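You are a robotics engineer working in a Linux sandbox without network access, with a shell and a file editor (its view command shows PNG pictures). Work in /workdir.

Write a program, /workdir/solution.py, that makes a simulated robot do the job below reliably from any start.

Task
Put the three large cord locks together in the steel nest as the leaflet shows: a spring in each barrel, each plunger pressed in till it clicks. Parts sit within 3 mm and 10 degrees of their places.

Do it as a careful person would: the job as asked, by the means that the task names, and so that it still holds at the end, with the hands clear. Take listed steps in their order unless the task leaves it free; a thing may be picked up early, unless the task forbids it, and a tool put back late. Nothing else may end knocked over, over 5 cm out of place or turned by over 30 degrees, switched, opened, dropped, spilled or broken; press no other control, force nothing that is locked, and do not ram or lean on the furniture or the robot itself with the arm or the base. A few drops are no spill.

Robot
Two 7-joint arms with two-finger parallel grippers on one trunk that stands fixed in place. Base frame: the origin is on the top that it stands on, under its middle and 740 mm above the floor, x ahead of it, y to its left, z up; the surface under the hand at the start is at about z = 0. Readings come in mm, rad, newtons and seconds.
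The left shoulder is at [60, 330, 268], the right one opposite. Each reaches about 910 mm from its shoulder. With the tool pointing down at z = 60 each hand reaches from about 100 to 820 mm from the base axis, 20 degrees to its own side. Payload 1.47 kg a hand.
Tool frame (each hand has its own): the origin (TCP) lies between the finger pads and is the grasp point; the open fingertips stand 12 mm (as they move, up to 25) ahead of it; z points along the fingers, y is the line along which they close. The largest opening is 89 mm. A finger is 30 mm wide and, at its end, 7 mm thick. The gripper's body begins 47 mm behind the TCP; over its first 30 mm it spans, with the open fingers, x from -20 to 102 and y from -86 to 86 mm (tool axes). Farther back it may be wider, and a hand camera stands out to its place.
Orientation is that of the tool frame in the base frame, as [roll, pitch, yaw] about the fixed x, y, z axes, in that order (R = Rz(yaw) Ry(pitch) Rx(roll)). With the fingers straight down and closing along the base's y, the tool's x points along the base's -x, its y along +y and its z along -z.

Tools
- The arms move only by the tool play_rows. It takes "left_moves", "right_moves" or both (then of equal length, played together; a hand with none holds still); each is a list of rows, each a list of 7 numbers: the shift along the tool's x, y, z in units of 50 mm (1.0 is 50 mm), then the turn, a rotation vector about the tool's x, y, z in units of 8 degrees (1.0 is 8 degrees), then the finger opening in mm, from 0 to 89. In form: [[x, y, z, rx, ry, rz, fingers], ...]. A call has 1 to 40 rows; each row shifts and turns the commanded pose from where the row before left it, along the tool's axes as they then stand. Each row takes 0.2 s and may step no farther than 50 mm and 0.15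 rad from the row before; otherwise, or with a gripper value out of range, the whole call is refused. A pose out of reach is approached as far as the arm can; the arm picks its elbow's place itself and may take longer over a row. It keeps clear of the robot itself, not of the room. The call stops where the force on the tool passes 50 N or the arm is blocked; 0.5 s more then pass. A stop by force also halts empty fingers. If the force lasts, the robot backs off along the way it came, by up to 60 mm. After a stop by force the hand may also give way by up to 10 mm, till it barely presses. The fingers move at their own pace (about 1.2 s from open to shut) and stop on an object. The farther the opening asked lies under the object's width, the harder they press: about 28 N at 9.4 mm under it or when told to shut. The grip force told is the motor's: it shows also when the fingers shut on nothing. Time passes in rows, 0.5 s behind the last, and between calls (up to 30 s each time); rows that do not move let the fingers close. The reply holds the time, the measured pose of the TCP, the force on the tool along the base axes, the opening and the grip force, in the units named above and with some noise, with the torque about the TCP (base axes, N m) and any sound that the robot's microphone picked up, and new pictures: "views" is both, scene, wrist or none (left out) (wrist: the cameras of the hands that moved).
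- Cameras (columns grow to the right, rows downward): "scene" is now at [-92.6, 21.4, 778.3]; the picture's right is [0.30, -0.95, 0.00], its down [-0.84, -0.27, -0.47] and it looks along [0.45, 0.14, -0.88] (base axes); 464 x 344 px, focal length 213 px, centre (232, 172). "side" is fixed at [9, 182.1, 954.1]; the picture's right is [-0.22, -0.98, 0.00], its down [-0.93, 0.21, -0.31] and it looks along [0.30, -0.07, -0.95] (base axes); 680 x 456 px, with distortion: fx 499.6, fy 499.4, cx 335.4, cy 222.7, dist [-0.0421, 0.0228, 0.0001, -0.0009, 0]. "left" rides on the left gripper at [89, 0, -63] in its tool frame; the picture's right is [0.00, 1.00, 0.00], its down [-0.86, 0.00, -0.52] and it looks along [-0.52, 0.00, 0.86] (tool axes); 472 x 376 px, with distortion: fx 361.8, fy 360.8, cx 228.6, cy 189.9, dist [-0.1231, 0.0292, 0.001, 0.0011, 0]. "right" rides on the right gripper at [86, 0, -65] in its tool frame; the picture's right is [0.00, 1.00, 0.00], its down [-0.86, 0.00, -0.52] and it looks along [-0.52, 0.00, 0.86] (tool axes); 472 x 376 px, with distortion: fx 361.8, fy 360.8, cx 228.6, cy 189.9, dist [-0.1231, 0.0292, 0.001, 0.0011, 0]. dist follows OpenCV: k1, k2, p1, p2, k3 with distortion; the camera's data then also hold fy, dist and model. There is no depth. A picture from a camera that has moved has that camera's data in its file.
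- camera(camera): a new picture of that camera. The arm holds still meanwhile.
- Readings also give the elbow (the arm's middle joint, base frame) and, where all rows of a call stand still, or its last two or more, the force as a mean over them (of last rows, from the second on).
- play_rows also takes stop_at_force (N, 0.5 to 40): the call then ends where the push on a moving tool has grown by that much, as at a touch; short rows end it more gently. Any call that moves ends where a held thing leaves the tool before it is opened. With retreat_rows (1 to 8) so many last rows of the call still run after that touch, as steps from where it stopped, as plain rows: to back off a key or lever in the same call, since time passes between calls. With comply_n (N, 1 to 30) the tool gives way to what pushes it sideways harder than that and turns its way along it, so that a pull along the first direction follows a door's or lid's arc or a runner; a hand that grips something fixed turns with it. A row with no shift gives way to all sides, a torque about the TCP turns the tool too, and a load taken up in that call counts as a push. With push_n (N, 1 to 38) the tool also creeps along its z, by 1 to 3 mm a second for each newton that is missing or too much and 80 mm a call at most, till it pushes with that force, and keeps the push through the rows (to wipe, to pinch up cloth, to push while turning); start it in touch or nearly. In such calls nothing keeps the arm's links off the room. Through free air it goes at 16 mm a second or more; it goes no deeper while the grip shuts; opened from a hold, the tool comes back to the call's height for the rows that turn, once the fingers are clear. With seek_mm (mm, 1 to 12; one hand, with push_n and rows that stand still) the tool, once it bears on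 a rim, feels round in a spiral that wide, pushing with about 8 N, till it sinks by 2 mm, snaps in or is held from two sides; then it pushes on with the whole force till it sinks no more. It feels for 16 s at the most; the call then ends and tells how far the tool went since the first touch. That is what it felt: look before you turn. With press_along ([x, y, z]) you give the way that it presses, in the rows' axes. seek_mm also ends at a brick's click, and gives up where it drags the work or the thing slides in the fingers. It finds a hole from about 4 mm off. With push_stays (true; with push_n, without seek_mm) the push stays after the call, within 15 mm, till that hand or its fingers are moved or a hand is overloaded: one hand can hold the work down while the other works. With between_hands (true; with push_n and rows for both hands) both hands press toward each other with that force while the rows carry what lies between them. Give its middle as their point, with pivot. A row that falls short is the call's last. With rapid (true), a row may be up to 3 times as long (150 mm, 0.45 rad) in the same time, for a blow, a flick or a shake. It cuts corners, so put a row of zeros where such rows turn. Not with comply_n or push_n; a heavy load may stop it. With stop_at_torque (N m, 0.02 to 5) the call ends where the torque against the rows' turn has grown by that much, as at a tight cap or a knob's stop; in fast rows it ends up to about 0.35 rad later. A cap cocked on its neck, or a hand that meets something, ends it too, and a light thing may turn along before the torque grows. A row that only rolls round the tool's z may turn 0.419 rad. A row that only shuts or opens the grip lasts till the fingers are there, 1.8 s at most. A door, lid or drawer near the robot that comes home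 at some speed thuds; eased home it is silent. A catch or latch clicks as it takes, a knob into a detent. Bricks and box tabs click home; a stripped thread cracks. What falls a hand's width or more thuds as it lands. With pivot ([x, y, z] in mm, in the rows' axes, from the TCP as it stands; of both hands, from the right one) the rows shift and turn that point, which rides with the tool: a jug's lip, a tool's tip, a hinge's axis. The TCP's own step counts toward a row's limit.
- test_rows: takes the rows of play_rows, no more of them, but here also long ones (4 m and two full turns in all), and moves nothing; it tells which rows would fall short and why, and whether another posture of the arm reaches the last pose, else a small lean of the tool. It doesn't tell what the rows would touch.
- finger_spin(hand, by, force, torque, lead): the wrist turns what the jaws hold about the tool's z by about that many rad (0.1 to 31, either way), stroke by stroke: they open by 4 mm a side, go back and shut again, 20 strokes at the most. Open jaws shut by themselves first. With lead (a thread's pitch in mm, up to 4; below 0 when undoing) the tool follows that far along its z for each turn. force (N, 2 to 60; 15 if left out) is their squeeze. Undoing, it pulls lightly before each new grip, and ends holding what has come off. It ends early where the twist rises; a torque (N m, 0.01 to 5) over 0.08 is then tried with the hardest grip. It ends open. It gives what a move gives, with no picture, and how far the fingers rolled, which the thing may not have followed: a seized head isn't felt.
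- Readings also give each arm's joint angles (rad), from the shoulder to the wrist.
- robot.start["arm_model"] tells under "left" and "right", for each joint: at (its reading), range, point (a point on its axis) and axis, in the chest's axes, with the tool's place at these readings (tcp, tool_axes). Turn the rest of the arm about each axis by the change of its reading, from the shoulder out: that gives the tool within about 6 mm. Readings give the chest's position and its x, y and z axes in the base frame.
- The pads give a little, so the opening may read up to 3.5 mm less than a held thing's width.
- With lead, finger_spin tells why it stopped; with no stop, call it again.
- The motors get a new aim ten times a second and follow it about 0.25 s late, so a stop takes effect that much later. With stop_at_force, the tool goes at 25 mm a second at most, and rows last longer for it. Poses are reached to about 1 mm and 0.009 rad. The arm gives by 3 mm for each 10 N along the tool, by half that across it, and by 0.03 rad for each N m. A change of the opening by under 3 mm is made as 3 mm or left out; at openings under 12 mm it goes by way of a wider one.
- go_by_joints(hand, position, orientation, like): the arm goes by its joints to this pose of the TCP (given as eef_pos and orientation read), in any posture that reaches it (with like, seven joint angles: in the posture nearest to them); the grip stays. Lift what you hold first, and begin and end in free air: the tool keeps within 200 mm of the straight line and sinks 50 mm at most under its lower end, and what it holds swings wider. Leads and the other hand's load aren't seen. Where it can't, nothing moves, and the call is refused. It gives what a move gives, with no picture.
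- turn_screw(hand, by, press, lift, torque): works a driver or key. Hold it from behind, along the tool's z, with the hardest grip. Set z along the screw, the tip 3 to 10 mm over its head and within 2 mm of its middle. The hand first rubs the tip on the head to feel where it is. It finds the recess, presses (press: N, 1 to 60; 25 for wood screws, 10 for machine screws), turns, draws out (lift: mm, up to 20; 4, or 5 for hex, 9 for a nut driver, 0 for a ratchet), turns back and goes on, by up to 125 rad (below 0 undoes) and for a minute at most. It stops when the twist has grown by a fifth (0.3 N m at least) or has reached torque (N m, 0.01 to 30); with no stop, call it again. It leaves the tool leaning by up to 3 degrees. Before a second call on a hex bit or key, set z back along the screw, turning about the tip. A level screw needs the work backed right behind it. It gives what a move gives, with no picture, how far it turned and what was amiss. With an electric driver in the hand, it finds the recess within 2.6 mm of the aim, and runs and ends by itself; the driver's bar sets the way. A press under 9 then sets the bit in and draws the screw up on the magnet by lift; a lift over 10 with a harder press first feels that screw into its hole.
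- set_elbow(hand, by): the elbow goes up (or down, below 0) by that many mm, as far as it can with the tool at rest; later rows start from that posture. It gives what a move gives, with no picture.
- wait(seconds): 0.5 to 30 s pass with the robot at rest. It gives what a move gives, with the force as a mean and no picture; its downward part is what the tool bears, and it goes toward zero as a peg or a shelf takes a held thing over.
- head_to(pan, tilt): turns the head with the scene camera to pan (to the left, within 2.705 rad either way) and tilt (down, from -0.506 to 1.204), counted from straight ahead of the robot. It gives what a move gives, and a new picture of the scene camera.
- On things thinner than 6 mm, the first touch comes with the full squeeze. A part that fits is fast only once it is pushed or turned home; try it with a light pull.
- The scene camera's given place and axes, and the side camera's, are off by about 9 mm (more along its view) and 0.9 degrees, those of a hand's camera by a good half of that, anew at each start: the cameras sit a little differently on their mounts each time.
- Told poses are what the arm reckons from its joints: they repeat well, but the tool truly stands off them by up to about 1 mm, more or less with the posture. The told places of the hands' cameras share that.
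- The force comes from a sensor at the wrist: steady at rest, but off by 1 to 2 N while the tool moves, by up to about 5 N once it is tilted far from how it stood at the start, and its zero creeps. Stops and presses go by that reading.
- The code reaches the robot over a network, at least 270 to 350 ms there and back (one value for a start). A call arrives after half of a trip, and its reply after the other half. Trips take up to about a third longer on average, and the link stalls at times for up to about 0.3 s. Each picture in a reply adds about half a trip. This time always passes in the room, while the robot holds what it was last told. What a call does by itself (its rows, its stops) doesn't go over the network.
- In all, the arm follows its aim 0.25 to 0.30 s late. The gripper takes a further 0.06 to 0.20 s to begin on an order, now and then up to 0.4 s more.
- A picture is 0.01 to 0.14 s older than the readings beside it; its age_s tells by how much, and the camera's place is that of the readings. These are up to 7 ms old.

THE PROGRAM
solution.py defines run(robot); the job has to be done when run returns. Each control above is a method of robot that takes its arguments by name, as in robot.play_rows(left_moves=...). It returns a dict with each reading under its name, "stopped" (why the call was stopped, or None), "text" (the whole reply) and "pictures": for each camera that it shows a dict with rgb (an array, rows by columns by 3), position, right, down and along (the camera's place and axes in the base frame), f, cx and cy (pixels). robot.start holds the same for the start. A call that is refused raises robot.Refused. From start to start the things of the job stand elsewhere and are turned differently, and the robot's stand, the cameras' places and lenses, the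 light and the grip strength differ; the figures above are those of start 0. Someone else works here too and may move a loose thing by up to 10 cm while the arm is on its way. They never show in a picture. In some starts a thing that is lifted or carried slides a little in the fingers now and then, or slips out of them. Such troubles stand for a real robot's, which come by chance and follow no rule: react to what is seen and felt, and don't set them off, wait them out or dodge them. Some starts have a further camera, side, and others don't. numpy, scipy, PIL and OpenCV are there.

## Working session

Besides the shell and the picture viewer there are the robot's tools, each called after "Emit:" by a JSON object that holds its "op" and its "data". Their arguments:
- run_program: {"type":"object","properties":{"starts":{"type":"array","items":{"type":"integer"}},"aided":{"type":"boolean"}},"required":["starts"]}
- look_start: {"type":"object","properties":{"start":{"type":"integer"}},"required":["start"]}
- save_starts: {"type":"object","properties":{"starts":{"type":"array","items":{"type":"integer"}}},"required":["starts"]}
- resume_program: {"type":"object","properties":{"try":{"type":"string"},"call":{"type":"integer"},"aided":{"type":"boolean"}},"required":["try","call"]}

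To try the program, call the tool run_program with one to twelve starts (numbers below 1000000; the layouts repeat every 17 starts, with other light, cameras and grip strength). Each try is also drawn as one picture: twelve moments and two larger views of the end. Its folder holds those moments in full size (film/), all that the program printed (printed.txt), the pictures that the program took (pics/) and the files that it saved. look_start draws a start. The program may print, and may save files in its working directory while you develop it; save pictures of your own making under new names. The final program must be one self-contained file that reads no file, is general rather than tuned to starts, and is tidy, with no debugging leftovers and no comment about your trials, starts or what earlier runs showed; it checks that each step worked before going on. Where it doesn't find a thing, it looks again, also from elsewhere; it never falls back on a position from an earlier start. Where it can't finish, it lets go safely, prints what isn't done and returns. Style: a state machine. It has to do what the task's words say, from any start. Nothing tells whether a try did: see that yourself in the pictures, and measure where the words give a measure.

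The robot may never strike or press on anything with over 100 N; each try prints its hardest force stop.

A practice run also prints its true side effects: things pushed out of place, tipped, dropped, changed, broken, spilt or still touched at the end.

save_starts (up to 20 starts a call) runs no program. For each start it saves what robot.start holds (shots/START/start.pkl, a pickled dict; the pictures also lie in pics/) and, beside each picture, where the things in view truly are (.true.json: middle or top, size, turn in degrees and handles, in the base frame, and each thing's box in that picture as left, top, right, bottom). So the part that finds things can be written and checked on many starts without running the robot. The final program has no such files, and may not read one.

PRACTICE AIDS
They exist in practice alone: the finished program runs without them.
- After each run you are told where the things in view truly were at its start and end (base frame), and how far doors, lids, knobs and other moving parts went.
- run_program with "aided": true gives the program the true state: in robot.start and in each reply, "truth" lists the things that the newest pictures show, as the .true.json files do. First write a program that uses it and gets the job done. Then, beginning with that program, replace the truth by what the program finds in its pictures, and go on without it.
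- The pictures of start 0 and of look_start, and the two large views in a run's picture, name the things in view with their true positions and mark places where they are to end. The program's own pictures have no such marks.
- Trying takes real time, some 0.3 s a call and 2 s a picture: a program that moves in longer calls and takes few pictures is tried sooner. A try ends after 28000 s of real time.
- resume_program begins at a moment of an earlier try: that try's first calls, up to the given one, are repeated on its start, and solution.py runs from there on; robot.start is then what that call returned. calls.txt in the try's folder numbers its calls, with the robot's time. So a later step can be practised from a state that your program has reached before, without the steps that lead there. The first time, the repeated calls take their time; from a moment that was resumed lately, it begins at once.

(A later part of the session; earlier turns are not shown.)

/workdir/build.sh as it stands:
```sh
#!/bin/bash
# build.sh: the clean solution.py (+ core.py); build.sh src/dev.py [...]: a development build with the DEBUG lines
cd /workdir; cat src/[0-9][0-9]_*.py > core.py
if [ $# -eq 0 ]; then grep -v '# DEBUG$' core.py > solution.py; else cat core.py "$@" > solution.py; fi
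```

Emit:
{"op": "resume_program", "data": {"try": "060_start412", "call": 217}}

```text
start 412: the program ran to its end; ended at 526 s after 60 calls; force stops 0; side effects: none; picture: runs/063_start412/film.png
truly, at the start (base frame, mm): large lock barrel middle [356.0, -184.0, 18.0], turned -87.0 degrees; large lock barrel middle [181.0, 124.0, 18.0], turned -179.0 degrees; large lock barrel middle [163.0, -186.0, 18.0], turned -164.0 degrees; large lock spring middle [308.0, -251.0, 7.0], turned -126.0 degrees; large lock plunger middle [208.0, -10.0, 6.0], turned -180.0 degrees; large lock plunger middle [201.0, -160.0, 6.0], turned 171.0 degrees; large lock plunger middle [191.0, -271.0, 6.0], turned -113.0 degrees; leaflet middle [494.0, -207.0, 133.0], turned -94.0 degrees; barrel rack middle [268.0, 15.0, 9.0], turned -90.0 degrees; plunger rack middle [268.0, -365.0, 9.0], turned -90.0 degrees
truly, at the end (base frame, mm): large lock barrel middle [258.0, -175.0, 24.0], turned -90.0 degrees; large lock barrel middle [258.0, -217.0, 24.0], turned -90.0 degrees; large lock barrel middle [258.0, -133.0, 24.0], turned -90.0 degrees; large lock plunger middle [258.0, -133.0, 40.0], turned -91.0 degrees; large lock plunger middle [258.0, -175.0, 40.0], turned -88.0 degrees; large lock plunger middle [258.0, -217.0, 40.0], turned -90.0 degrees
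[215] opening 32.0 [ 167.5 -207.6   28.9]
[215] == recover call 215 t=415
[219] == look_round call 219 t=422
[222] == approach call 222 t=426 left plunger (edge) at (171, -205) cost 5.0/2.1 tilt 20 STAGED pocket 2
[227] == take call 227 t=435
[233] grip 32.0 0.6 [-0.08  0.08 -0.76] [-0.9  1.3 -0.6]
[234] == carry call 234 t=449
[238] == set_down call 238 t=454
[240] set down at [0.06 0.04 0.47]
[243] == approach call 243 t=464 right plunger (edge) at (167, -205) cost 3.5/0.3 tilt 63 pocket 2
[249] == take call 249 t=476
[254] grip 13.3 0.7 [ 0.6   0.01 -0.98] [ 1.5 -0.5 -1. ]
[255] == carry call 255 t=489
[258] load 0.99 [ 0.05  0.1  -0.  ]
[258] nest [ 0.37  0.58 -0.15]
[258] == insert call 258 t=495
[260] insert False [-0.03  0.52 -0.45] [ 0.8 -0.4 -0.4]
[260] == leave_in_place call 260 t=502
[263] == press call 263 t=506
[268] touched True 56.2
[269]    lean [0.92 0.3  0.81] [-0.5 -0.3  6.4]
[270]    lean [1.42 1.   0.71] [-1.2 -1.1 13.4]
[271]    [call 271 heard: snap]
[271]    lean [ 1.92  0.6  -0.29] [-3.1 -1.7 19.7]
[273] == put_away call 273 t=522
[273] == withdraw call 273 t=522
[275] All three cord locks are together.
```

```bash
cd /workdir && cp bak/solution_ctx13.py solution.py; d=$(ls -d runs/*start412 | tail -1); echo $d; cat $d/printed.txt; head -12 $d/calls.txt | tail -3; tail -70 $d/calls.txt | head -30
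```

```text
runs/063_start412
[215] opening 32.0 [ 167.5 -207.6   28.9]
[215] == recover call 215 t=415
[219] == look_round call 219 t=422
[222] == approach call 222 t=426 left plunger (edge) at (171, -205) cost 5.0/2.1 tilt 20 STAGED pocket 2
[227] == take call 227 t=435
[233] grip 32.0 0.6 [-0.08  0.08 -0.76] [-0.9  1.3 -0.6]
[234] == carry call 234 t=449
[238] == set_down call 238 t=454
[240] set down at [0.06 0.04 0.47]
[243] == approach call 243 t=464 right plunger (edge) at (167, -205) cost 3.5/0.3 tilt 63 pocket 2
[249] == take call 249 t=476
[254] grip 13.3 0.7 [ 0.6   0.01 -0.98] [ 1.5 -0.5 -1. ]
[255] == carry call 255 t=489
[258] load 0.99 [ 0.05  0.1  -0.  ]
[258] nest [ 0.37  0.58 -0.15]
[258] == insert call 258 t=495
[260] insert False [-0.03  0.52 -0.45] [ 0.8 -0.4 -0.4]
[260] == leave_in_place call 260 t=502
[263] == press call 263 t=506
[268] touched True 56.2
[269]    lean [0.92 0.3  0.81] [-0.5 -0.3  6.4]
[270]    lean [1.42 1.   0.71] [-1.2 -1.1 13.4]
[271]    [call 271 heard: snap]
[271]    lean [ 1.92  0.6  -0.29] [-3.1 -1.7 19.7]
[273] == put_away call 273 t=522
[273] == withdraw call 273 t=522
[275] All three cord locks are together.
10 20.4 s go_by_joints
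11 20.7 s camera
12 24.0 s go_by_joints
208 399.5 s go_by_joints
209 401.0 s go_by_joints
210 402.3 s go_by_joints
211 404.1 s play_rows
212 404.5 s camera
213 406.2 s play_rows
214 410.5 s play_rows
215 412.5 s play_rows
216 413.6 s play_rows
217 415.1 s play_rows
218 416.4 s play_rows
219 419.0 s play_rows
220 419.4 s test_rows
221 421.9 s play_rows
222 423.6 s go_by_joints
223 425.5 s play_rows
224 426.1 s camera
225 430.0 s go_by_joints
226 431.7 s go_by_joints
227 432.9 s go_by_joints
228 434.9 s play_rows
229 435.3 s camera
230 437.0 s play_rows
231 438.1 s play_rows
232 442.4 s play_rows
233 444.6 s play_rows
234 445.8 s play_rows
235 447.5 s play_rows
236 449.2 s play_rows
237 450.5 s go_by_joints
```

```bash
cd /workdir && ./build.sh && md5sum solution.py && cp -r src bak/src_ctx13b && cp solution.py bak/solution_ctx13b.py && diff bak/solution_ctx13.py solution.py
```

```text
95fae8b5860762bdc428dfaf2e66226c  solution.py
1133,1136c1133,1135
<     def glide(self, goal, step=35.0, **options):
<         """Move the tool along a straight line, `step` mm a row; gives the reply."""
<         start = self.aim
<         distance, angle = gap_between(start, goal)
---
>     def rows_to(self, goal, step):
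>         """The rows, of at most `step` mm each, that lead the tool along a straight line."""
>         distance, angle = gap_between(self.aim, goal)
1138c1137
<         poses = [between(start, goal, k / count) for k in range(count + 1)]
---
>         poses = [between(self.aim, goal, k / count) for k in range(count + 1)]
1140,1141c1139,1148
<         rows = [np.r_[move[:3, 3] / 50, to_rotvec(move[:3, :3]) / rad(8), self.grip].tolist() for move in moves]
<         for first in range(0, count, 40):
---
>         return [np.r_[move[:3, 3] / 50, to_rotvec(move[:3, :3]) / rad(8), self.grip].tolist() for move in moves]
> 
>     def would_arrive(self, goal):
>         """Ask the robot whether it would glide all the way to a pose."""
>         return "fall short" not in self.call("test_rows", **{self.side + "_moves": self.rows_to(goal, 10)})["text"]
> 
>     def glide(self, goal, step=35.0, **options):
>         """Move the tool along a straight line, `step` mm a row; gives the reply."""
>         start, rows, distance = self.aim, self.rows_to(goal, step), gap_between(self.aim, goal)[0]
>         for first in range(0, len(rows), 40):
1143c1150
<             self.aim = poses[min(first + 40, count)]
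---
>             self.aim = between(start, goal, min((first + 40) / len(rows), 1))
1156a1164,1182
>     def rise(self, goal, boxes):
>         """Lift the tool to a pose, or beside it where the robot will not go straight up; else as far as it does go."""
>         stopped = self.glide(goal, 10)["stopped"]
>         if stopped or gap_between(self.pose, goal)[0] < 4:
>             self.check_arrival(goal, stopped)
>             return
>         self.aim, obstacles, ways = self.pose, self.obstacles_now(boxes), []
>         for reach, heading in itertools.product((35, 70), np.radians(np.arange(0, 360, 45))):
>             beside = shift(*reach * rot_z(heading)[:2, 0]) @ goal
>             path = self.arm.follow(self.q, beside)
>             if path is not None:
>                 room = np.array([self.gripper_room(path, obstacles), self.link_room(path, obstacles)])
>                 if (room >= np.minimum(room[:, :1], 0)).all():
>                     ways.append((room[:, -1].min(), beside))
>         for _, beside in sorted(ways, key=lambda way: -way[0]):
>             if self.would_arrive(beside):
>                 self.move(beside, 10)
>                 return
> 
1561c1587,1588
<     yield from pinches(at(shape.height / 2), heading + np.pi / 2, shape.height, 1.2, styles)
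---
>     span = np.ptp(np.vstack(part.solids) @ part.spot[:3, 0])
>     yield from pinches(at(shape.height / 2), heading + np.pi / 2, span, 1.2, styles)
2400c2427
<             hand.move(hover(hand.aim, HOVER_OVER_NEST), 10)
---
>             hand.rise(hover(hand.aim, HOVER_OVER_NEST), self.bench.boxes())
2402c2429
<         hand.move(carrying_hover(hand.aim, hand.load, HOVER_OVER_NEST), 10)
---
>         hand.rise(carrying_hover(hand.aim, hand.load, HOVER_OVER_NEST), self.bench.boxes())
2433c2460
<             self.active.move(hover(self.active.aim, HOVER_OVER_NEST), 10)
---
>             self.active.rise(hover(self.active.aim, HOVER_OVER_NEST), self.bench.boxes())
```

Emit:
{"op": "run_program", "data": {"starts": [420,421,422,423,424,425,426,427,428,429,430,431]}}

```text
start 420: the program ran to its end; ended at 471 s after 248 calls; force stops 0; side effects: none; picture: runs/064_start420/film.png
truly, at the start (base frame, mm): large lock barrel middle [499.0, 457.0, 18.0], turned -131.0 degrees; large lock barrel middle [307.0, 337.0, 18.0], turned 116.0 degrees; large lock spring middle [435.0, -197.0, 7.0], turned 166.0 degrees; large lock barrel middle [281.0, 125.0, 18.0], turned 144.0 degrees; large lock spring middle [449.0, -154.0, 7.0], turned 166.0 degrees; large lock plunger middle [457.0, 206.0, 6.0], turned 42.0 degrees; large lock plunger middle [323.0, 67.0, 6.0], turned 9.0 degrees; large lock plunger middle [438.0, 130.0, 6.0], turned 37.0 degrees; leaflet middle [608.0, 82.0, 133.0], turned -92.0 degrees; plunger rack middle [410.0, -89.0, 9.0], turned -67.0 degrees; barrel rack middle [368.0, 315.0, 9.0], turned -90.0 degrees
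truly, at the end (base frame, mm): large lock barrel middle [358.0, 83.0, 24.0], turned 90.0 degrees; large lock barrel middle [358.0, 125.0, 24.0], turned 90.0 degrees; large lock spring middle [358.0, 125.0, 17.0], turned -100.0 degrees; large lock barrel middle [358.0, 167.0, 24.0], turned 90.0 degrees; large lock plunger middle [358.0, 83.0, 40.0], turned -90.0 degrees; large lock plunger middle [358.0, 125.0, 40.0], turned -87.0 degrees; large lock plunger middle [358.0, 167.0, 40.0], turned -90.0 degrees; plunger rack middle [409.0, -88.0, 9.0], turned -66.0 degrees
All three cord locks are together.

start 421: the program ran to its end; ended at 402 s after 212 calls; force stops 0; side effects: none; picture: runs/064_start421/film.png
truly, at the start (base frame, mm): large lock barrel middle [488.0, 75.0, 18.0], turned 82.0 degrees; large lock barrel middle [177.0, 33.0, 18.0], turned 16.0 degrees; large lock barrel middle [436.0, 483.0, 18.0], turned -94.0 degrees; large lock plunger middle [435.0, 45.0, 6.0], turned 140.0 degrees; large lock plunger middle [266.0, 171.0, 6.0], turned 110.0 degrees; large lock plunger middle [464.0, -77.0, 6.0], turned 91.0 degrees; plunger rack middle [368.0, -65.0, 9.0], turned -90.0 degrees; leaflet middle [621.0, 212.0, 133.0], turned -88.0 degrees; barrel rack middle [368.0, 315.0, 9.0], turned -90.0 degrees
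truly, at the end (base frame, mm): large lock barrel middle [358.0, 167.0, 24.0], turned 90.0 degrees; large lock barrel middle [358.0, 125.0, 24.0], turned -90.0 degrees; large lock barrel middle [358.0, 83.0, 24.0], turned -90.0 degrees; large lock spring middle [358.0, 83.0, 17.0], turned -26.0 degrees; large lock plunger middle [358.0, 125.0, 40.0], turned -89.0 degrees; large lock plunger middle [358.0, 167.0, 40.0], turned -90.0 degrees; large lock plunger middle [358.0, 83.0, 40.0], turned 88.0 degrees; plunger rack middle [368.0, -65.0, 9.0], turned -90.0 degrees
All three cord locks are together.

start 422: the program ran to its end; ended at 554 s after 304 calls; force stops 0; side effects: none; picture: runs/064_start422/film.png
truly, at the start (base frame, mm): large lock barrel middle [423.0, -102.0, 18.0], turned 57.0 degrees; large lock spring middle [288.0, -138.0, 7.0], turned 162.0 degrees; large lock barrel middle [235.0, 77.0, 18.0], turned 81.0 degrees; large lock spring middle [408.0, -185.0, 13.0], turned 42.0 degrees; large lock barrel middle [212.0, -121.0, 18.0], turned 20.0 degrees; large lock spring middle [467.0, -130.0, 7.0], turned -158.0 degrees; large lock plunger middle [346.0, -67.0, 6.0], turned 153.0 degrees; large lock plunger middle [583.0, -370.0, 6.0], turned 146.0 degrees; large lock plunger middle [309.0, -194.0, 6.0], turned 45.0 degrees; leaflet middle [549.0, 23.0, 133.0], turned -45.0 degrees; barrel rack middle [250.0, -12.0, 9.0], turned -45.0 degrees; plunger rack middle [518.0, -281.0, 9.0], turned -45.0 degrees
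truly, at the end (base frame, mm): large lock barrel middle [347.0, -123.0, 24.0], turned 135.0 degrees; large lock spring middle [347.0, -123.0, 17.0], turned -76.0 degrees; large lock barrel middle [407.0, -183.0, 24.0], turned 135.0 degrees; large lock spring middle [408.0, -183.0, 17.0], turned 49.0 degrees; large lock barrel middle [377.0, -153.0, 24.0], turned 135.0 degrees; large lock spring middle [377.0, -153.0, 17.0], turned 178.0 degrees; large lock plunger middle [407.0, -183.0, 40.0], turned -46.0 degrees; large lock plunger middle [347.0, -123.0, 40.0], turned -44.0 degrees
All three cord locks are together.

start 423: the program ran to its end; ended at 468 s after 265 calls; force stops 0; side effects: none; picture: runs/064_start423/film.png
truly, at the start (base frame, mm): large lock barrel middle [249.0, -1.0, 10.0], turned 38.0 degrees; large lock barrel middle [409.0, -100.0, 18.0], turned -48.0 degrees; large lock spring middle [482.0, -111.0, 7.0], turned -13.0 degrees; large lock barrel middle [445.0, -143.0, 18.0], turned -122.0 degrees; large lock spring middle [494.0, -396.0, 7.0], turned 34.0 degrees; large lock plunger middle [593.0, -228.0, 6.0], turned 123.0 degrees; large lock plunger middle [543.0, -172.0, 6.0], turned -111.0 degrees; large lock plunger middle [340.0, -222.0, 6.0], turned -94.0 degrees; plunger rack middle [518.0, -281.0, 9.0], turned -45.0 degrees; leaflet middle [616.0, -28.0, 133.0], turned -48.0 degrees; barrel rack middle [286.0, 40.0, 9.0], turned -49.0 degrees
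truly, at the end (base frame, mm): large lock barrel middle [407.0, -183.0, 24.0], turned 134.0 degrees; large lock spring middle [348.0, -124.0, 17.0], turned -104.0 degrees; large lock barrel middle [347.0, -124.0, 24.0], turned -45.0 degrees; large lock barrel middle [377.0, -153.0, 24.0], turned -45.0 degrees; large lock plunger middle [407.0, -183.0, 40.0], turned -47.0 degrees; large lock plunger middle [347.0, -124.0, 40.0], turned -48.0 degrees; large lock plunger middle [377.0, -153.0, 40.0], turned -45.0 degrees
All three cord locks are together.

start 424: the program ran to its end; ended at 799 s after 396 calls; force stops 0; side effects: none; picture: runs/064_start424/film.png
truly, at the start (base frame, mm): large lock barrel middle [130.0, -117.0, 18.0], turned 125.0 degrees; large lock spring middle [323.0, -528.0, 7.0], turned -3.0 degrees; large lock barrel middle [207.0, -250.0, 18.0], turned -71.0 degrees; large lock spring middle [382.0, -260.0, 7.0], turned -58.0 degrees; large lock barrel middle [442.0, -5.0, 18.0], turned -54.0 degrees; large lock plunger middle [230.0, -498.0, 6.0], turned 105.0 degrees; large lock plunger middle [367.0, -325.0, 6.0], turned 94.0 degrees; large lock plunger middle [168.0, -304.0, 6.0], turned 131.0 degrees; plunger rack middle [318.0, -415.0, 9.0], turned -90.0 degrees; leaflet middle [535.0, -313.0, 133.0], turned -82.0 degrees; barrel rack middle [318.0, -35.0, 9.0], turned -90.0 degrees
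truly, at the end (base frame, mm): large lock barrel middle [308.0, -225.0, 24.0], turned 90.0 degrees; large lock spring middle [308.0, -267.0, 17.0], turned -77.0 degrees; large lock barrel middle [308.0, -183.0, 24.0], turned -90.0 degrees; large lock spring middle [308.0, -225.0, 17.0], turned -128.0 degrees; large lock barrel middle [308.0, -267.0, 24.0], turned -90.0 degrees; large lock plunger middle [308.0, -267.0, 40.0], turned -89.0 degrees; large lock plunger middle [308.0, -183.0, 40.0], turned -96.0 degrees; large lock plunger middle [308.0, -225.0, 40.0], turned -91.0 degrees
Setback in carry: the spring has slipped out
Setback in take: the spring has slipped out
Setback in carry: the left hand did not arrive: it fell short
Setback in take: the fingers did not close on the spring (upright) at (218, -223)
Setback in recover: the right hand did not arrive: stopped in row 3 (right hand): the held thing left the tool; the commanded pose is now the measured one
Setback in carry: the spring has slipped out
All three cord locks are together.

start 425: the program ran to its end; ended at 415 s after 229 calls; force stops 0; side effects: none; picture: runs/064_start425/film.png
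truly, at the start (base frame, mm): large lock barrel middle [296.0, 327.0, 18.0], turned 49.0 degrees; large lock spring middle [434.0, 88.0, 7.0], turned 46.0 degrees; large lock barrel middle [451.0, 184.0, 18.0], turned -175.0 degrees; large lock barrel middle [299.0, 83.0, 18.0], turned 155.0 degrees; large lock plunger middle [232.0, 188.0, 6.0], turned 7.0 degrees; large lock plunger middle [442.0, 247.0, 6.0], turned -54.0 degrees; large lock plunger middle [220.0, -154.0, 6.0], turned 104.0 degrees; leaflet middle [609.0, 96.0, 133.0], turned -85.0 degrees; plunger rack middle [368.0, -65.0, 9.0], turned -90.0 degrees; barrel rack middle [368.0, 315.0, 9.0], turned -90.0 degrees
truly, at the end (base frame, mm): large lock barrel middle [358.0, 83.0, 24.0], turned 90.0 degrees; large lock barrel middle [358.0, 125.0, 24.0], turned 90.0 degrees; large lock barrel middle [358.0, 167.0, 24.0], turned -90.0 degrees; large lock plunger middle [358.0, 167.0, 40.0], turned 89.0 degrees; large lock plunger middle [358.0, 83.0, 40.0], turned -92.0 degrees; large lock plunger middle [358.0, 125.0, 40.0], turned 91.0 degrees
All three cord locks are together.

start 426: the program ran to its end; ended at 659 s after 361 calls; force stops 0; side effects: none; picture: runs/064_start426/film.png
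truly, at the start (base frame, mm): large lock barrel middle [210.0, 85.0, 18.0], turned -123.0 degrees; large lock spring middle [309.0, -486.0, 7.0], turned -2.0 degrees; large lock barrel middle [159.0, -127.0, 18.0], turned -19.0 degrees; large lock barrel middle [120.0, 51.0, 18.0], turned 155.0 degrees; large lock spring middle [346.0, -380.0, 7.0], turned 33.0 degrees; large lock plunger middle [334.0, 31.0, 6.0], turned 153.0 degrees; large lock plunger middle [346.0, -219.0, 6.0], turned -141.0 degrees; large lock plunger middle [216.0, -55.0, 6.0], turned -106.0 degrees; leaflet middle [496.0, -208.0, 133.0], turned -89.0 degrees; barrel rack middle [268.0, 15.0, 9.0], turned -90.0 degrees; plunger rack middle [268.0, -365.0, 9.0], turned -90.0 degrees
truly, at the end (base frame, mm): large lock barrel middle [258.0, -217.0, 24.0], turned -91.0 degrees; large lock spring middle [259.0, -175.0, 17.0], turned 56.0 degrees; large lock barrel middle [258.0, -133.0, 24.0], turned 90.0 degrees; large lock spring middle [258.0, -217.0, 17.0], turned 80.0 degrees; large lock barrel middle [258.0, -175.0, 24.0], turned 90.0 degrees; large lock spring middle [258.0, -133.0, 17.0], turned 20.0 degrees; large lock plunger middle [258.0, -133.0, 40.0], turned -92.0 degrees; large lock plunger middle [258.0, -175.0, 40.0], turned -94.0 degrees; large lock plunger middle [258.0, -217.0, 40.0], turned -92.0 degrees
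All three cord locks are together.

start 427: the program ran to its end; ended at 440 s after 233 calls; force stops 0; side effects: none; picture: runs/064_start427/film.png
truly, at the start (base frame, mm): large lock barrel middle [304.0, -249.0, 18.0], turned 25.0 degrees; large lock spring middle [518.0, -169.0, 7.0], turned 115.0 degrees; large lock barrel middle [360.0, -91.0, 18.0], turned -13.0 degrees; large lock spring middle [460.0, -356.0, 7.0], turned -64.0 degrees; large lock barrel middle [194.0, -78.0, 18.0], turned 25.0 degrees; large lock spring middle [404.0, -119.0, 7.0], turned -66.0 degrees; large lock plunger middle [374.0, -286.0, 6.0], turned -110.0 degrees; large lock plunger middle [607.0, -268.0, 6.0], turned -163.0 degrees; large lock plunger middle [273.0, -120.0, 6.0], turned 59.0 degrees; leaflet middle [566.0, -9.0, 133.0], turned -42.0 degrees; plunger rack middle [518.0, -281.0, 9.0], turned -45.0 degrees; barrel rack middle [250.0, -12.0, 9.0], turned -45.0 degrees
truly, at the end (base frame, mm): large lock barrel middle [377.0, -153.0, 24.0], turned 135.0 degrees; large lock spring middle [377.0, -153.0, 17.0], turned 85.0 degrees; large lock barrel middle [347.0, -123.0, 24.0], turned -45.0 degrees; large lock barrel middle [407.0, -183.0, 24.0], turned 135.0 degrees; large lock spring middle [348.0, -123.0, 17.0], turned 35.0 degrees; large lock plunger middle [377.0, -153.0, 40.0], turned -44.0 degrees; large lock plunger middle [347.0, -123.0, 40.0], turned -46.0 degrees; large lock plunger middle [407.0, -183.0, 40.0], turned -45.0 degrees
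All three cord locks are together.

start 428: the program ran to its end; ended at 471 s after 255 calls; force stops 0; side effects: none; picture: runs/064_start428/film.png
truly, at the start (base frame, mm): large lock barrel middle [261.0, -151.0, 18.0], turned -155.0 degrees; large lock spring middle [481.0, -383.0, 7.0], turned 108.0 degrees; large lock barrel middle [379.0, -41.0, 18.0], turned -158.0 degrees; large lock spring middle [502.0, -151.0, 7.0], turned 25.0 degrees; large lock barrel middle [454.0, -145.0, 18.0], turned 154.0 degrees; large lock spring middle [654.0, -272.0, 7.0], turned 32.0 degrees; large lock plunger middle [378.0, -346.0, 6.0], turned -147.0 degrees; large lock plunger middle [387.0, -264.0, 6.0], turned -152.0 degrees; large lock plunger middle [326.0, -156.0, 6.0], turned -33.0 degrees; leaflet middle [569.0, 26.0, 133.0], turned -44.0 degrees; plunger rack middle [518.0, -281.0, 9.0], turned -45.0 degrees; barrel rack middle [250.0, -12.0, 9.0], turned -45.0 degrees
truly, at the end (base frame, mm): large lock barrel middle [407.0, -183.0, 24.0], turned -45.0 degrees; large lock spring middle [348.0, -123.0, 17.0], turned -118.0 degrees; large lock barrel middle [377.0, -153.0, 24.0], turned -45.0 degrees; large lock spring middle [407.0, -183.0, 17.0], turned 71.0 degrees; large lock barrel middle [347.0, -124.0, 24.0], turned 135.0 degrees; large lock spring middle [377.0, -153.0, 17.0], turned 168.0 degrees; large lock plunger middle [377.0, -153.0, 40.0], turned -48.0 degrees; large lock plunger middle [347.0, -124.0, 40.0], turned -42.0 degrees; large lock plunger middle [407.0, -183.0, 40.0], turned -42.0 degrees
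Setback in take: the spring has slipped out
All three cord locks are together.

start 429: the program ran to its end; ended at 463 s after 258 calls; force stops 0; side effects: none; picture: runs/064_start429/film.png
truly, at the start (base frame, mm): large lock barrel middle [356.0, -184.0, 18.0], turned -87.0 degrees; large lock barrel middle [181.0, 124.0, 18.0], turned -179.0 degrees; large lock barrel middle [163.0, -186.0, 18.0], turned -164.0 degrees; large lock plunger middle [208.0, -10.0, 6.0], turned -180.0 degrees; large lock plunger middle [201.0, -160.0, 6.0], turned 171.0 degrees; large lock plunger middle [191.0, -271.0, 6.0], turned -113.0 degrees; plunger rack middle [268.0, -365.0, 9.0], turned -90.0 degrees; leaflet middle [494.0, -207.0, 133.0], turned -94.0 degrees; barrel rack middle [268.0, 15.0, 9.0], turned -90.0 degrees
truly, at the end (base frame, mm): large lock barrel middle [258.0, -175.0, 24.0], turned -90.0 degrees; large lock barrel middle [258.0, -217.0, 24.0], turned -91.0 degrees; large lock barrel middle [258.0, -133.0, 24.0], turned -90.0 degrees; large lock plunger middle [258.0, -133.0, 40.0], turned -89.0 degrees; large lock plunger middle [258.0, -175.0, 40.0], turned -92.0 degrees; large lock plunger middle [258.0, -217.0, 40.0], turned -92.0 degrees
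All three cord locks are together.

start 430: the program ran to its end; ended at 495 s after 267 calls; force stops 0; side effects: none; picture: runs/064_start430/film.png
truly, at the start (base frame, mm): large lock barrel middle [252.0, 440.0, 18.0], turned -104.0 degrees; large lock spring middle [191.0, -83.0, 7.0], turned 96.0 degrees; large lock barrel middle [194.0, 271.0, 18.0], turned 84.0 degrees; large lock spring middle [322.0, 198.0, 7.0], turned 51.0 degrees; large lock barrel middle [447.0, 341.0, 18.0], turned -33.0 degrees; large lock spring middle [260.0, 221.0, 7.0], turned 132.0 degrees; large lock plunger middle [300.0, 125.0, 6.0], turned -26.0 degrees; large lock plunger middle [194.0, 83.0, 6.0], turned -59.0 degrees; large lock plunger middle [166.0, -40.0, 6.0], turned 170.0 degrees; leaflet middle [506.0, 95.0, 133.0], turned -92.0 degrees; plunger rack middle [268.0, -65.0, 9.0], turned -90.0 degrees; barrel rack middle [268.0, 315.0, 9.0], turned -90.0 degrees
truly, at the end (base frame, mm): large lock barrel middle [258.0, 83.0, 24.0], turned 90.0 degrees; large lock spring middle [258.0, 124.0, 17.0], turned -179.0 degrees; large lock barrel middle [258.0, 167.0, 24.0], turned 90.0 degrees; large lock spring middle [258.0, 166.0, 17.0], turned 153.0 degrees; large lock barrel middle [258.0, 125.0, 24.0], turned -90.0 degrees; large lock spring middle [257.0, 83.0, 17.0], turned 121.0 degrees; large lock plunger middle [258.0, 83.0, 40.0], turned 91.0 degrees; large lock plunger middle [258.0, 125.0, 40.0], turned -88.0 degrees; large lock plunger middle [258.0, 167.0, 40.0], turned -90.0 degrees
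Setback in carry: the plunger has slipped out
All three cord locks are together.

start 431: the program ran to its end; ended at 404 s after 221 calls; force stops 0; side effects: none; picture: runs/064_start431/film.png
truly, at the start (base frame, mm): large lock barrel middle [385.0, -102.0, 18.0], turned 85.0 degrees; large lock spring middle [261.0, -107.0, 7.0], turned 69.0 degrees; large lock barrel middle [317.0, -168.0, 18.0], turned 157.0 degrees; large lock spring middle [568.0, -319.0, 7.0], turned 102.0 degrees; large lock barrel middle [413.0, -355.0, 18.0], turned -27.0 degrees; large lock spring middle [397.0, -66.0, 7.0], turned 150.0 degrees; large lock plunger middle [299.0, -231.0, 6.0], turned -126.0 degrees; large lock plunger middle [468.0, -97.0, 6.0], turned -51.0 degrees; large lock plunger middle [355.0, -23.0, 6.0], turned 20.0 degrees; leaflet middle [587.0, 0.0, 133.0], turned -41.0 degrees; barrel rack middle [250.0, -12.0, 9.0], turned -45.0 degrees; plunger rack middle [568.0, -256.0, 9.0], turned -26.0 degrees
truly, at the end (base frame, mm): large lock barrel middle [347.0, -124.0, 24.0], turned 135.0 degrees; large lock spring middle [377.0, -153.0, 17.0], turned 10.0 degrees; large lock barrel middle [377.0, -153.0, 24.0], turned 135.0 degrees; large lock spring middle [407.0, -183.0, 17.0], turned -165.0 degrees; large lock barrel middle [407.0, -183.0, 24.0], turned -45.0 degrees; large lock spring middle [347.0, -124.0, 17.0], turned 134.0 degrees; large lock plunger middle [347.0, -124.0, 40.0], turned -42.0 degrees; large lock plunger middle [407.0, -183.0, 40.0], turned -45.0 degrees; large lock plunger middle [377.0, -153.0, 40.0], turned -46.0 degrees
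All three cord locks are together.
```

```bash
cd /workdir && python t80.py 064_start422,377,-153 064_start424,308,-225 064_start429,258,-175 && md5sum solution.py
```

```text
064_start422 21
064_start424 23
064_start429 21
95fae8b5860762bdc428dfaf2e66226c  solution.py
```

View /workdir/runs/064_start422/film.png

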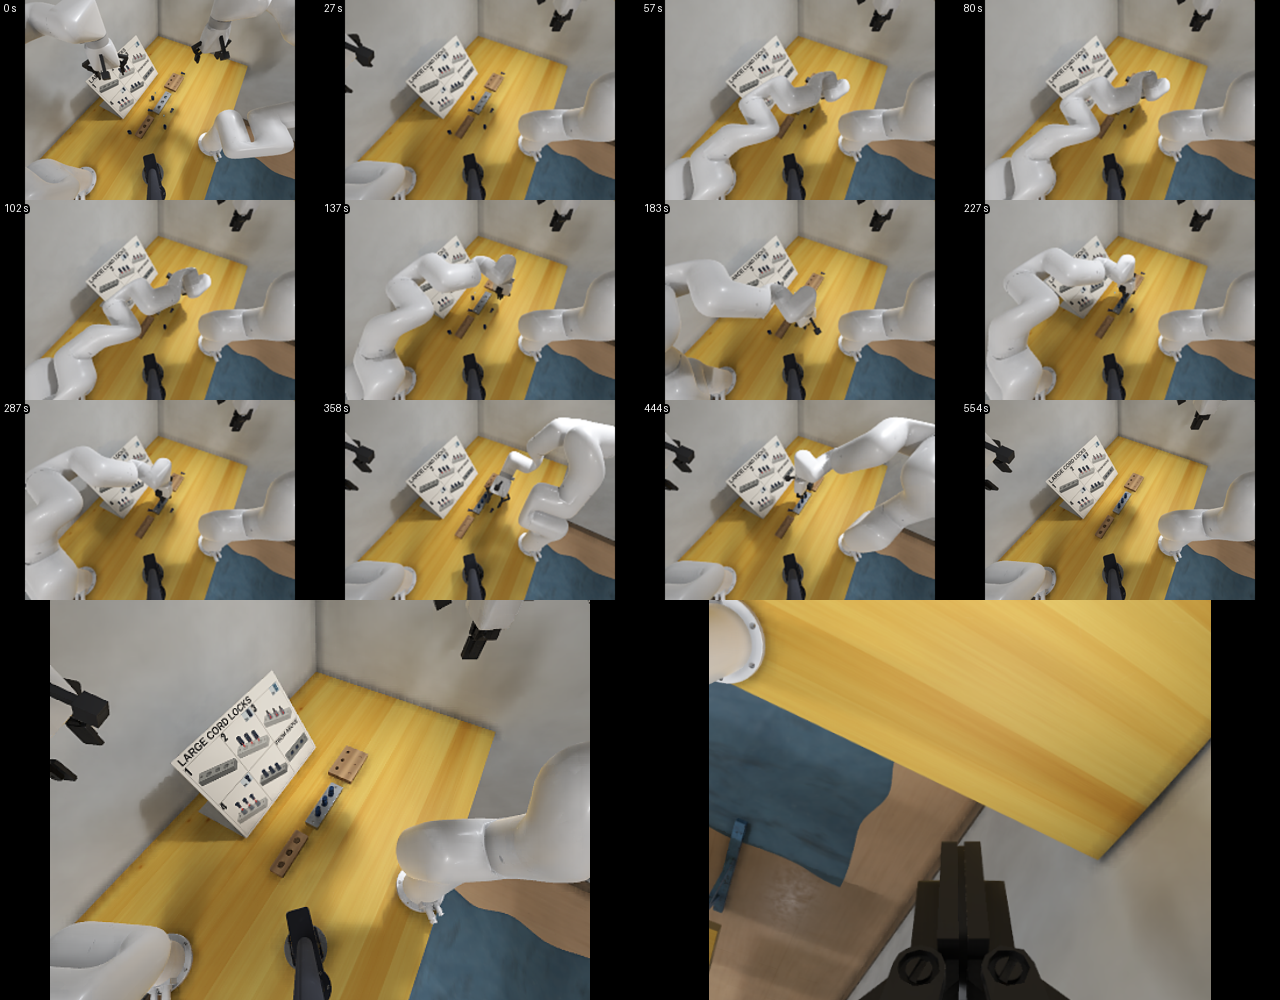

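View /workdir/runs/064_start424/film.png

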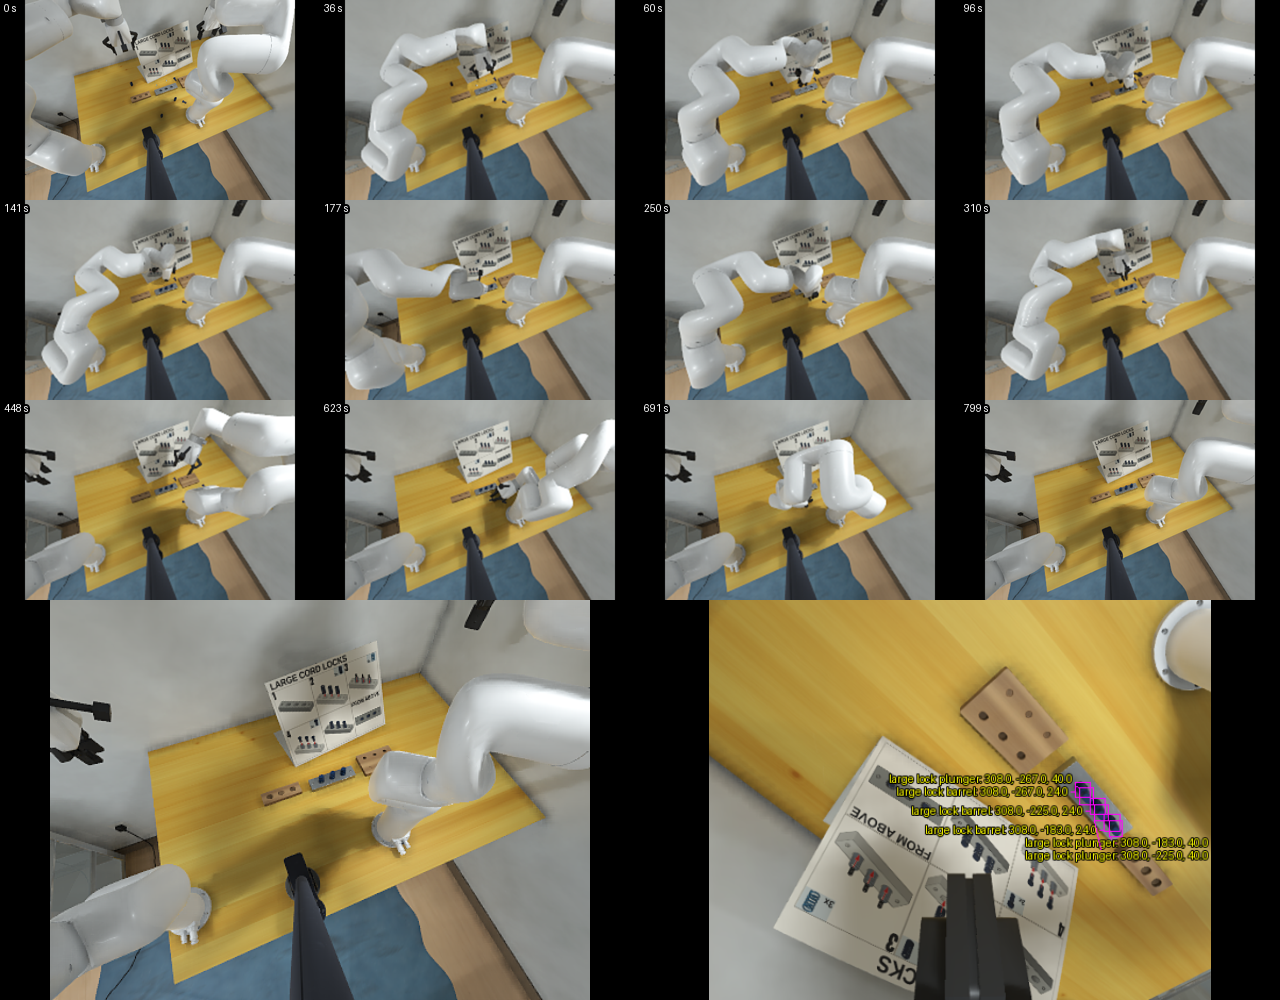

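View /workdir/v/m.png

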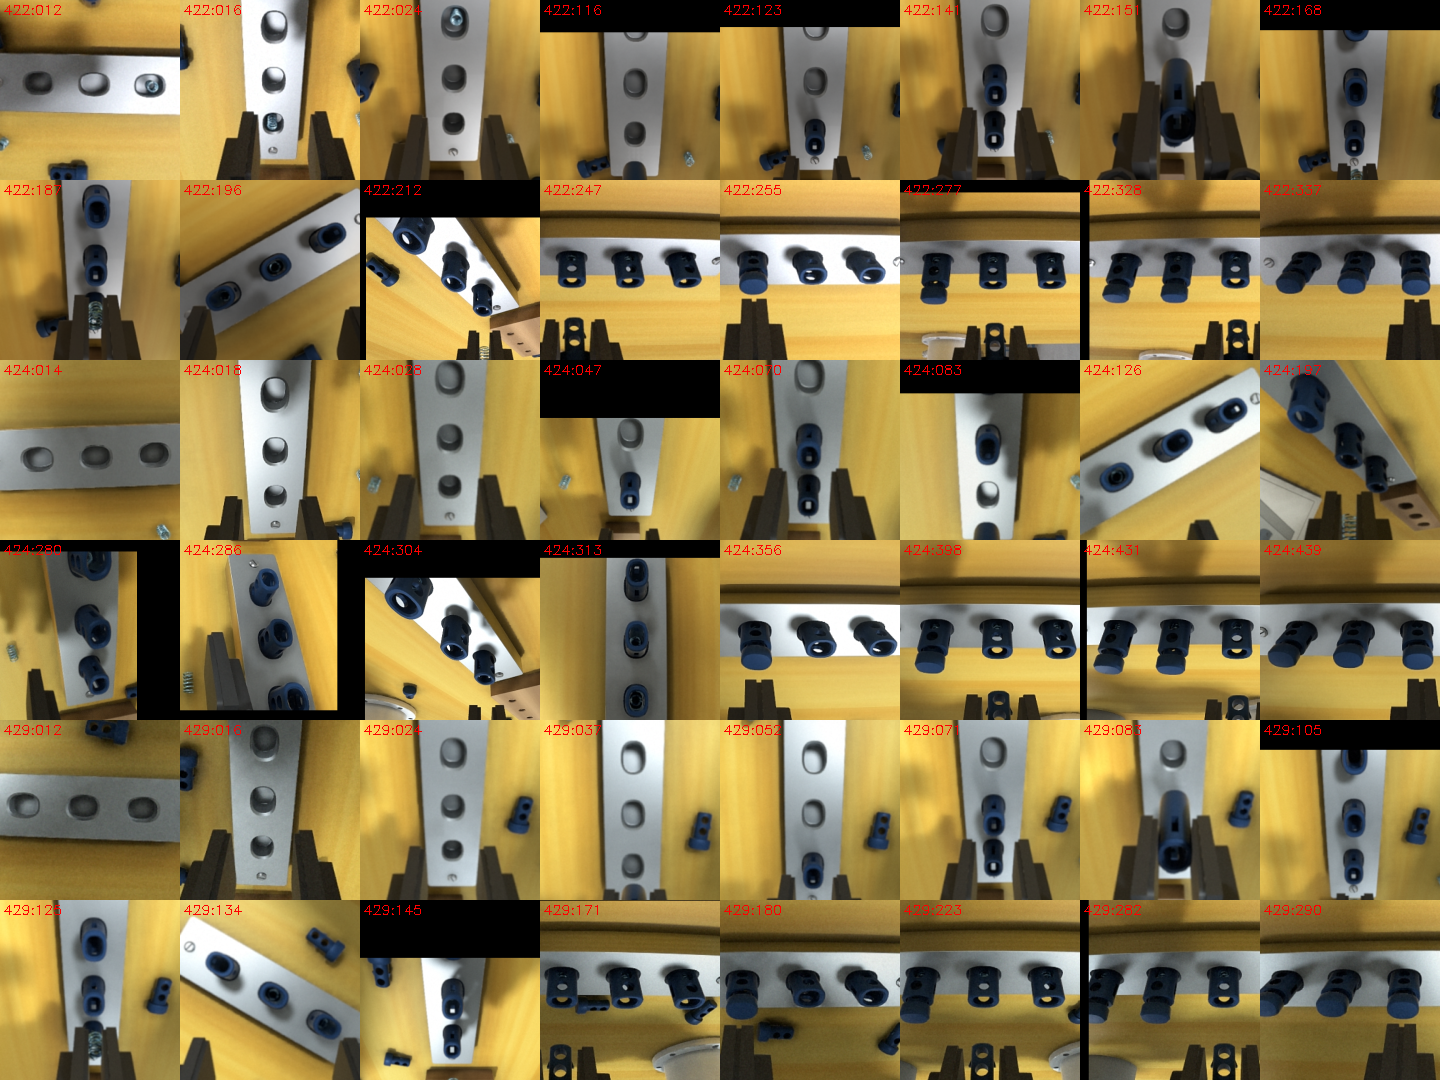

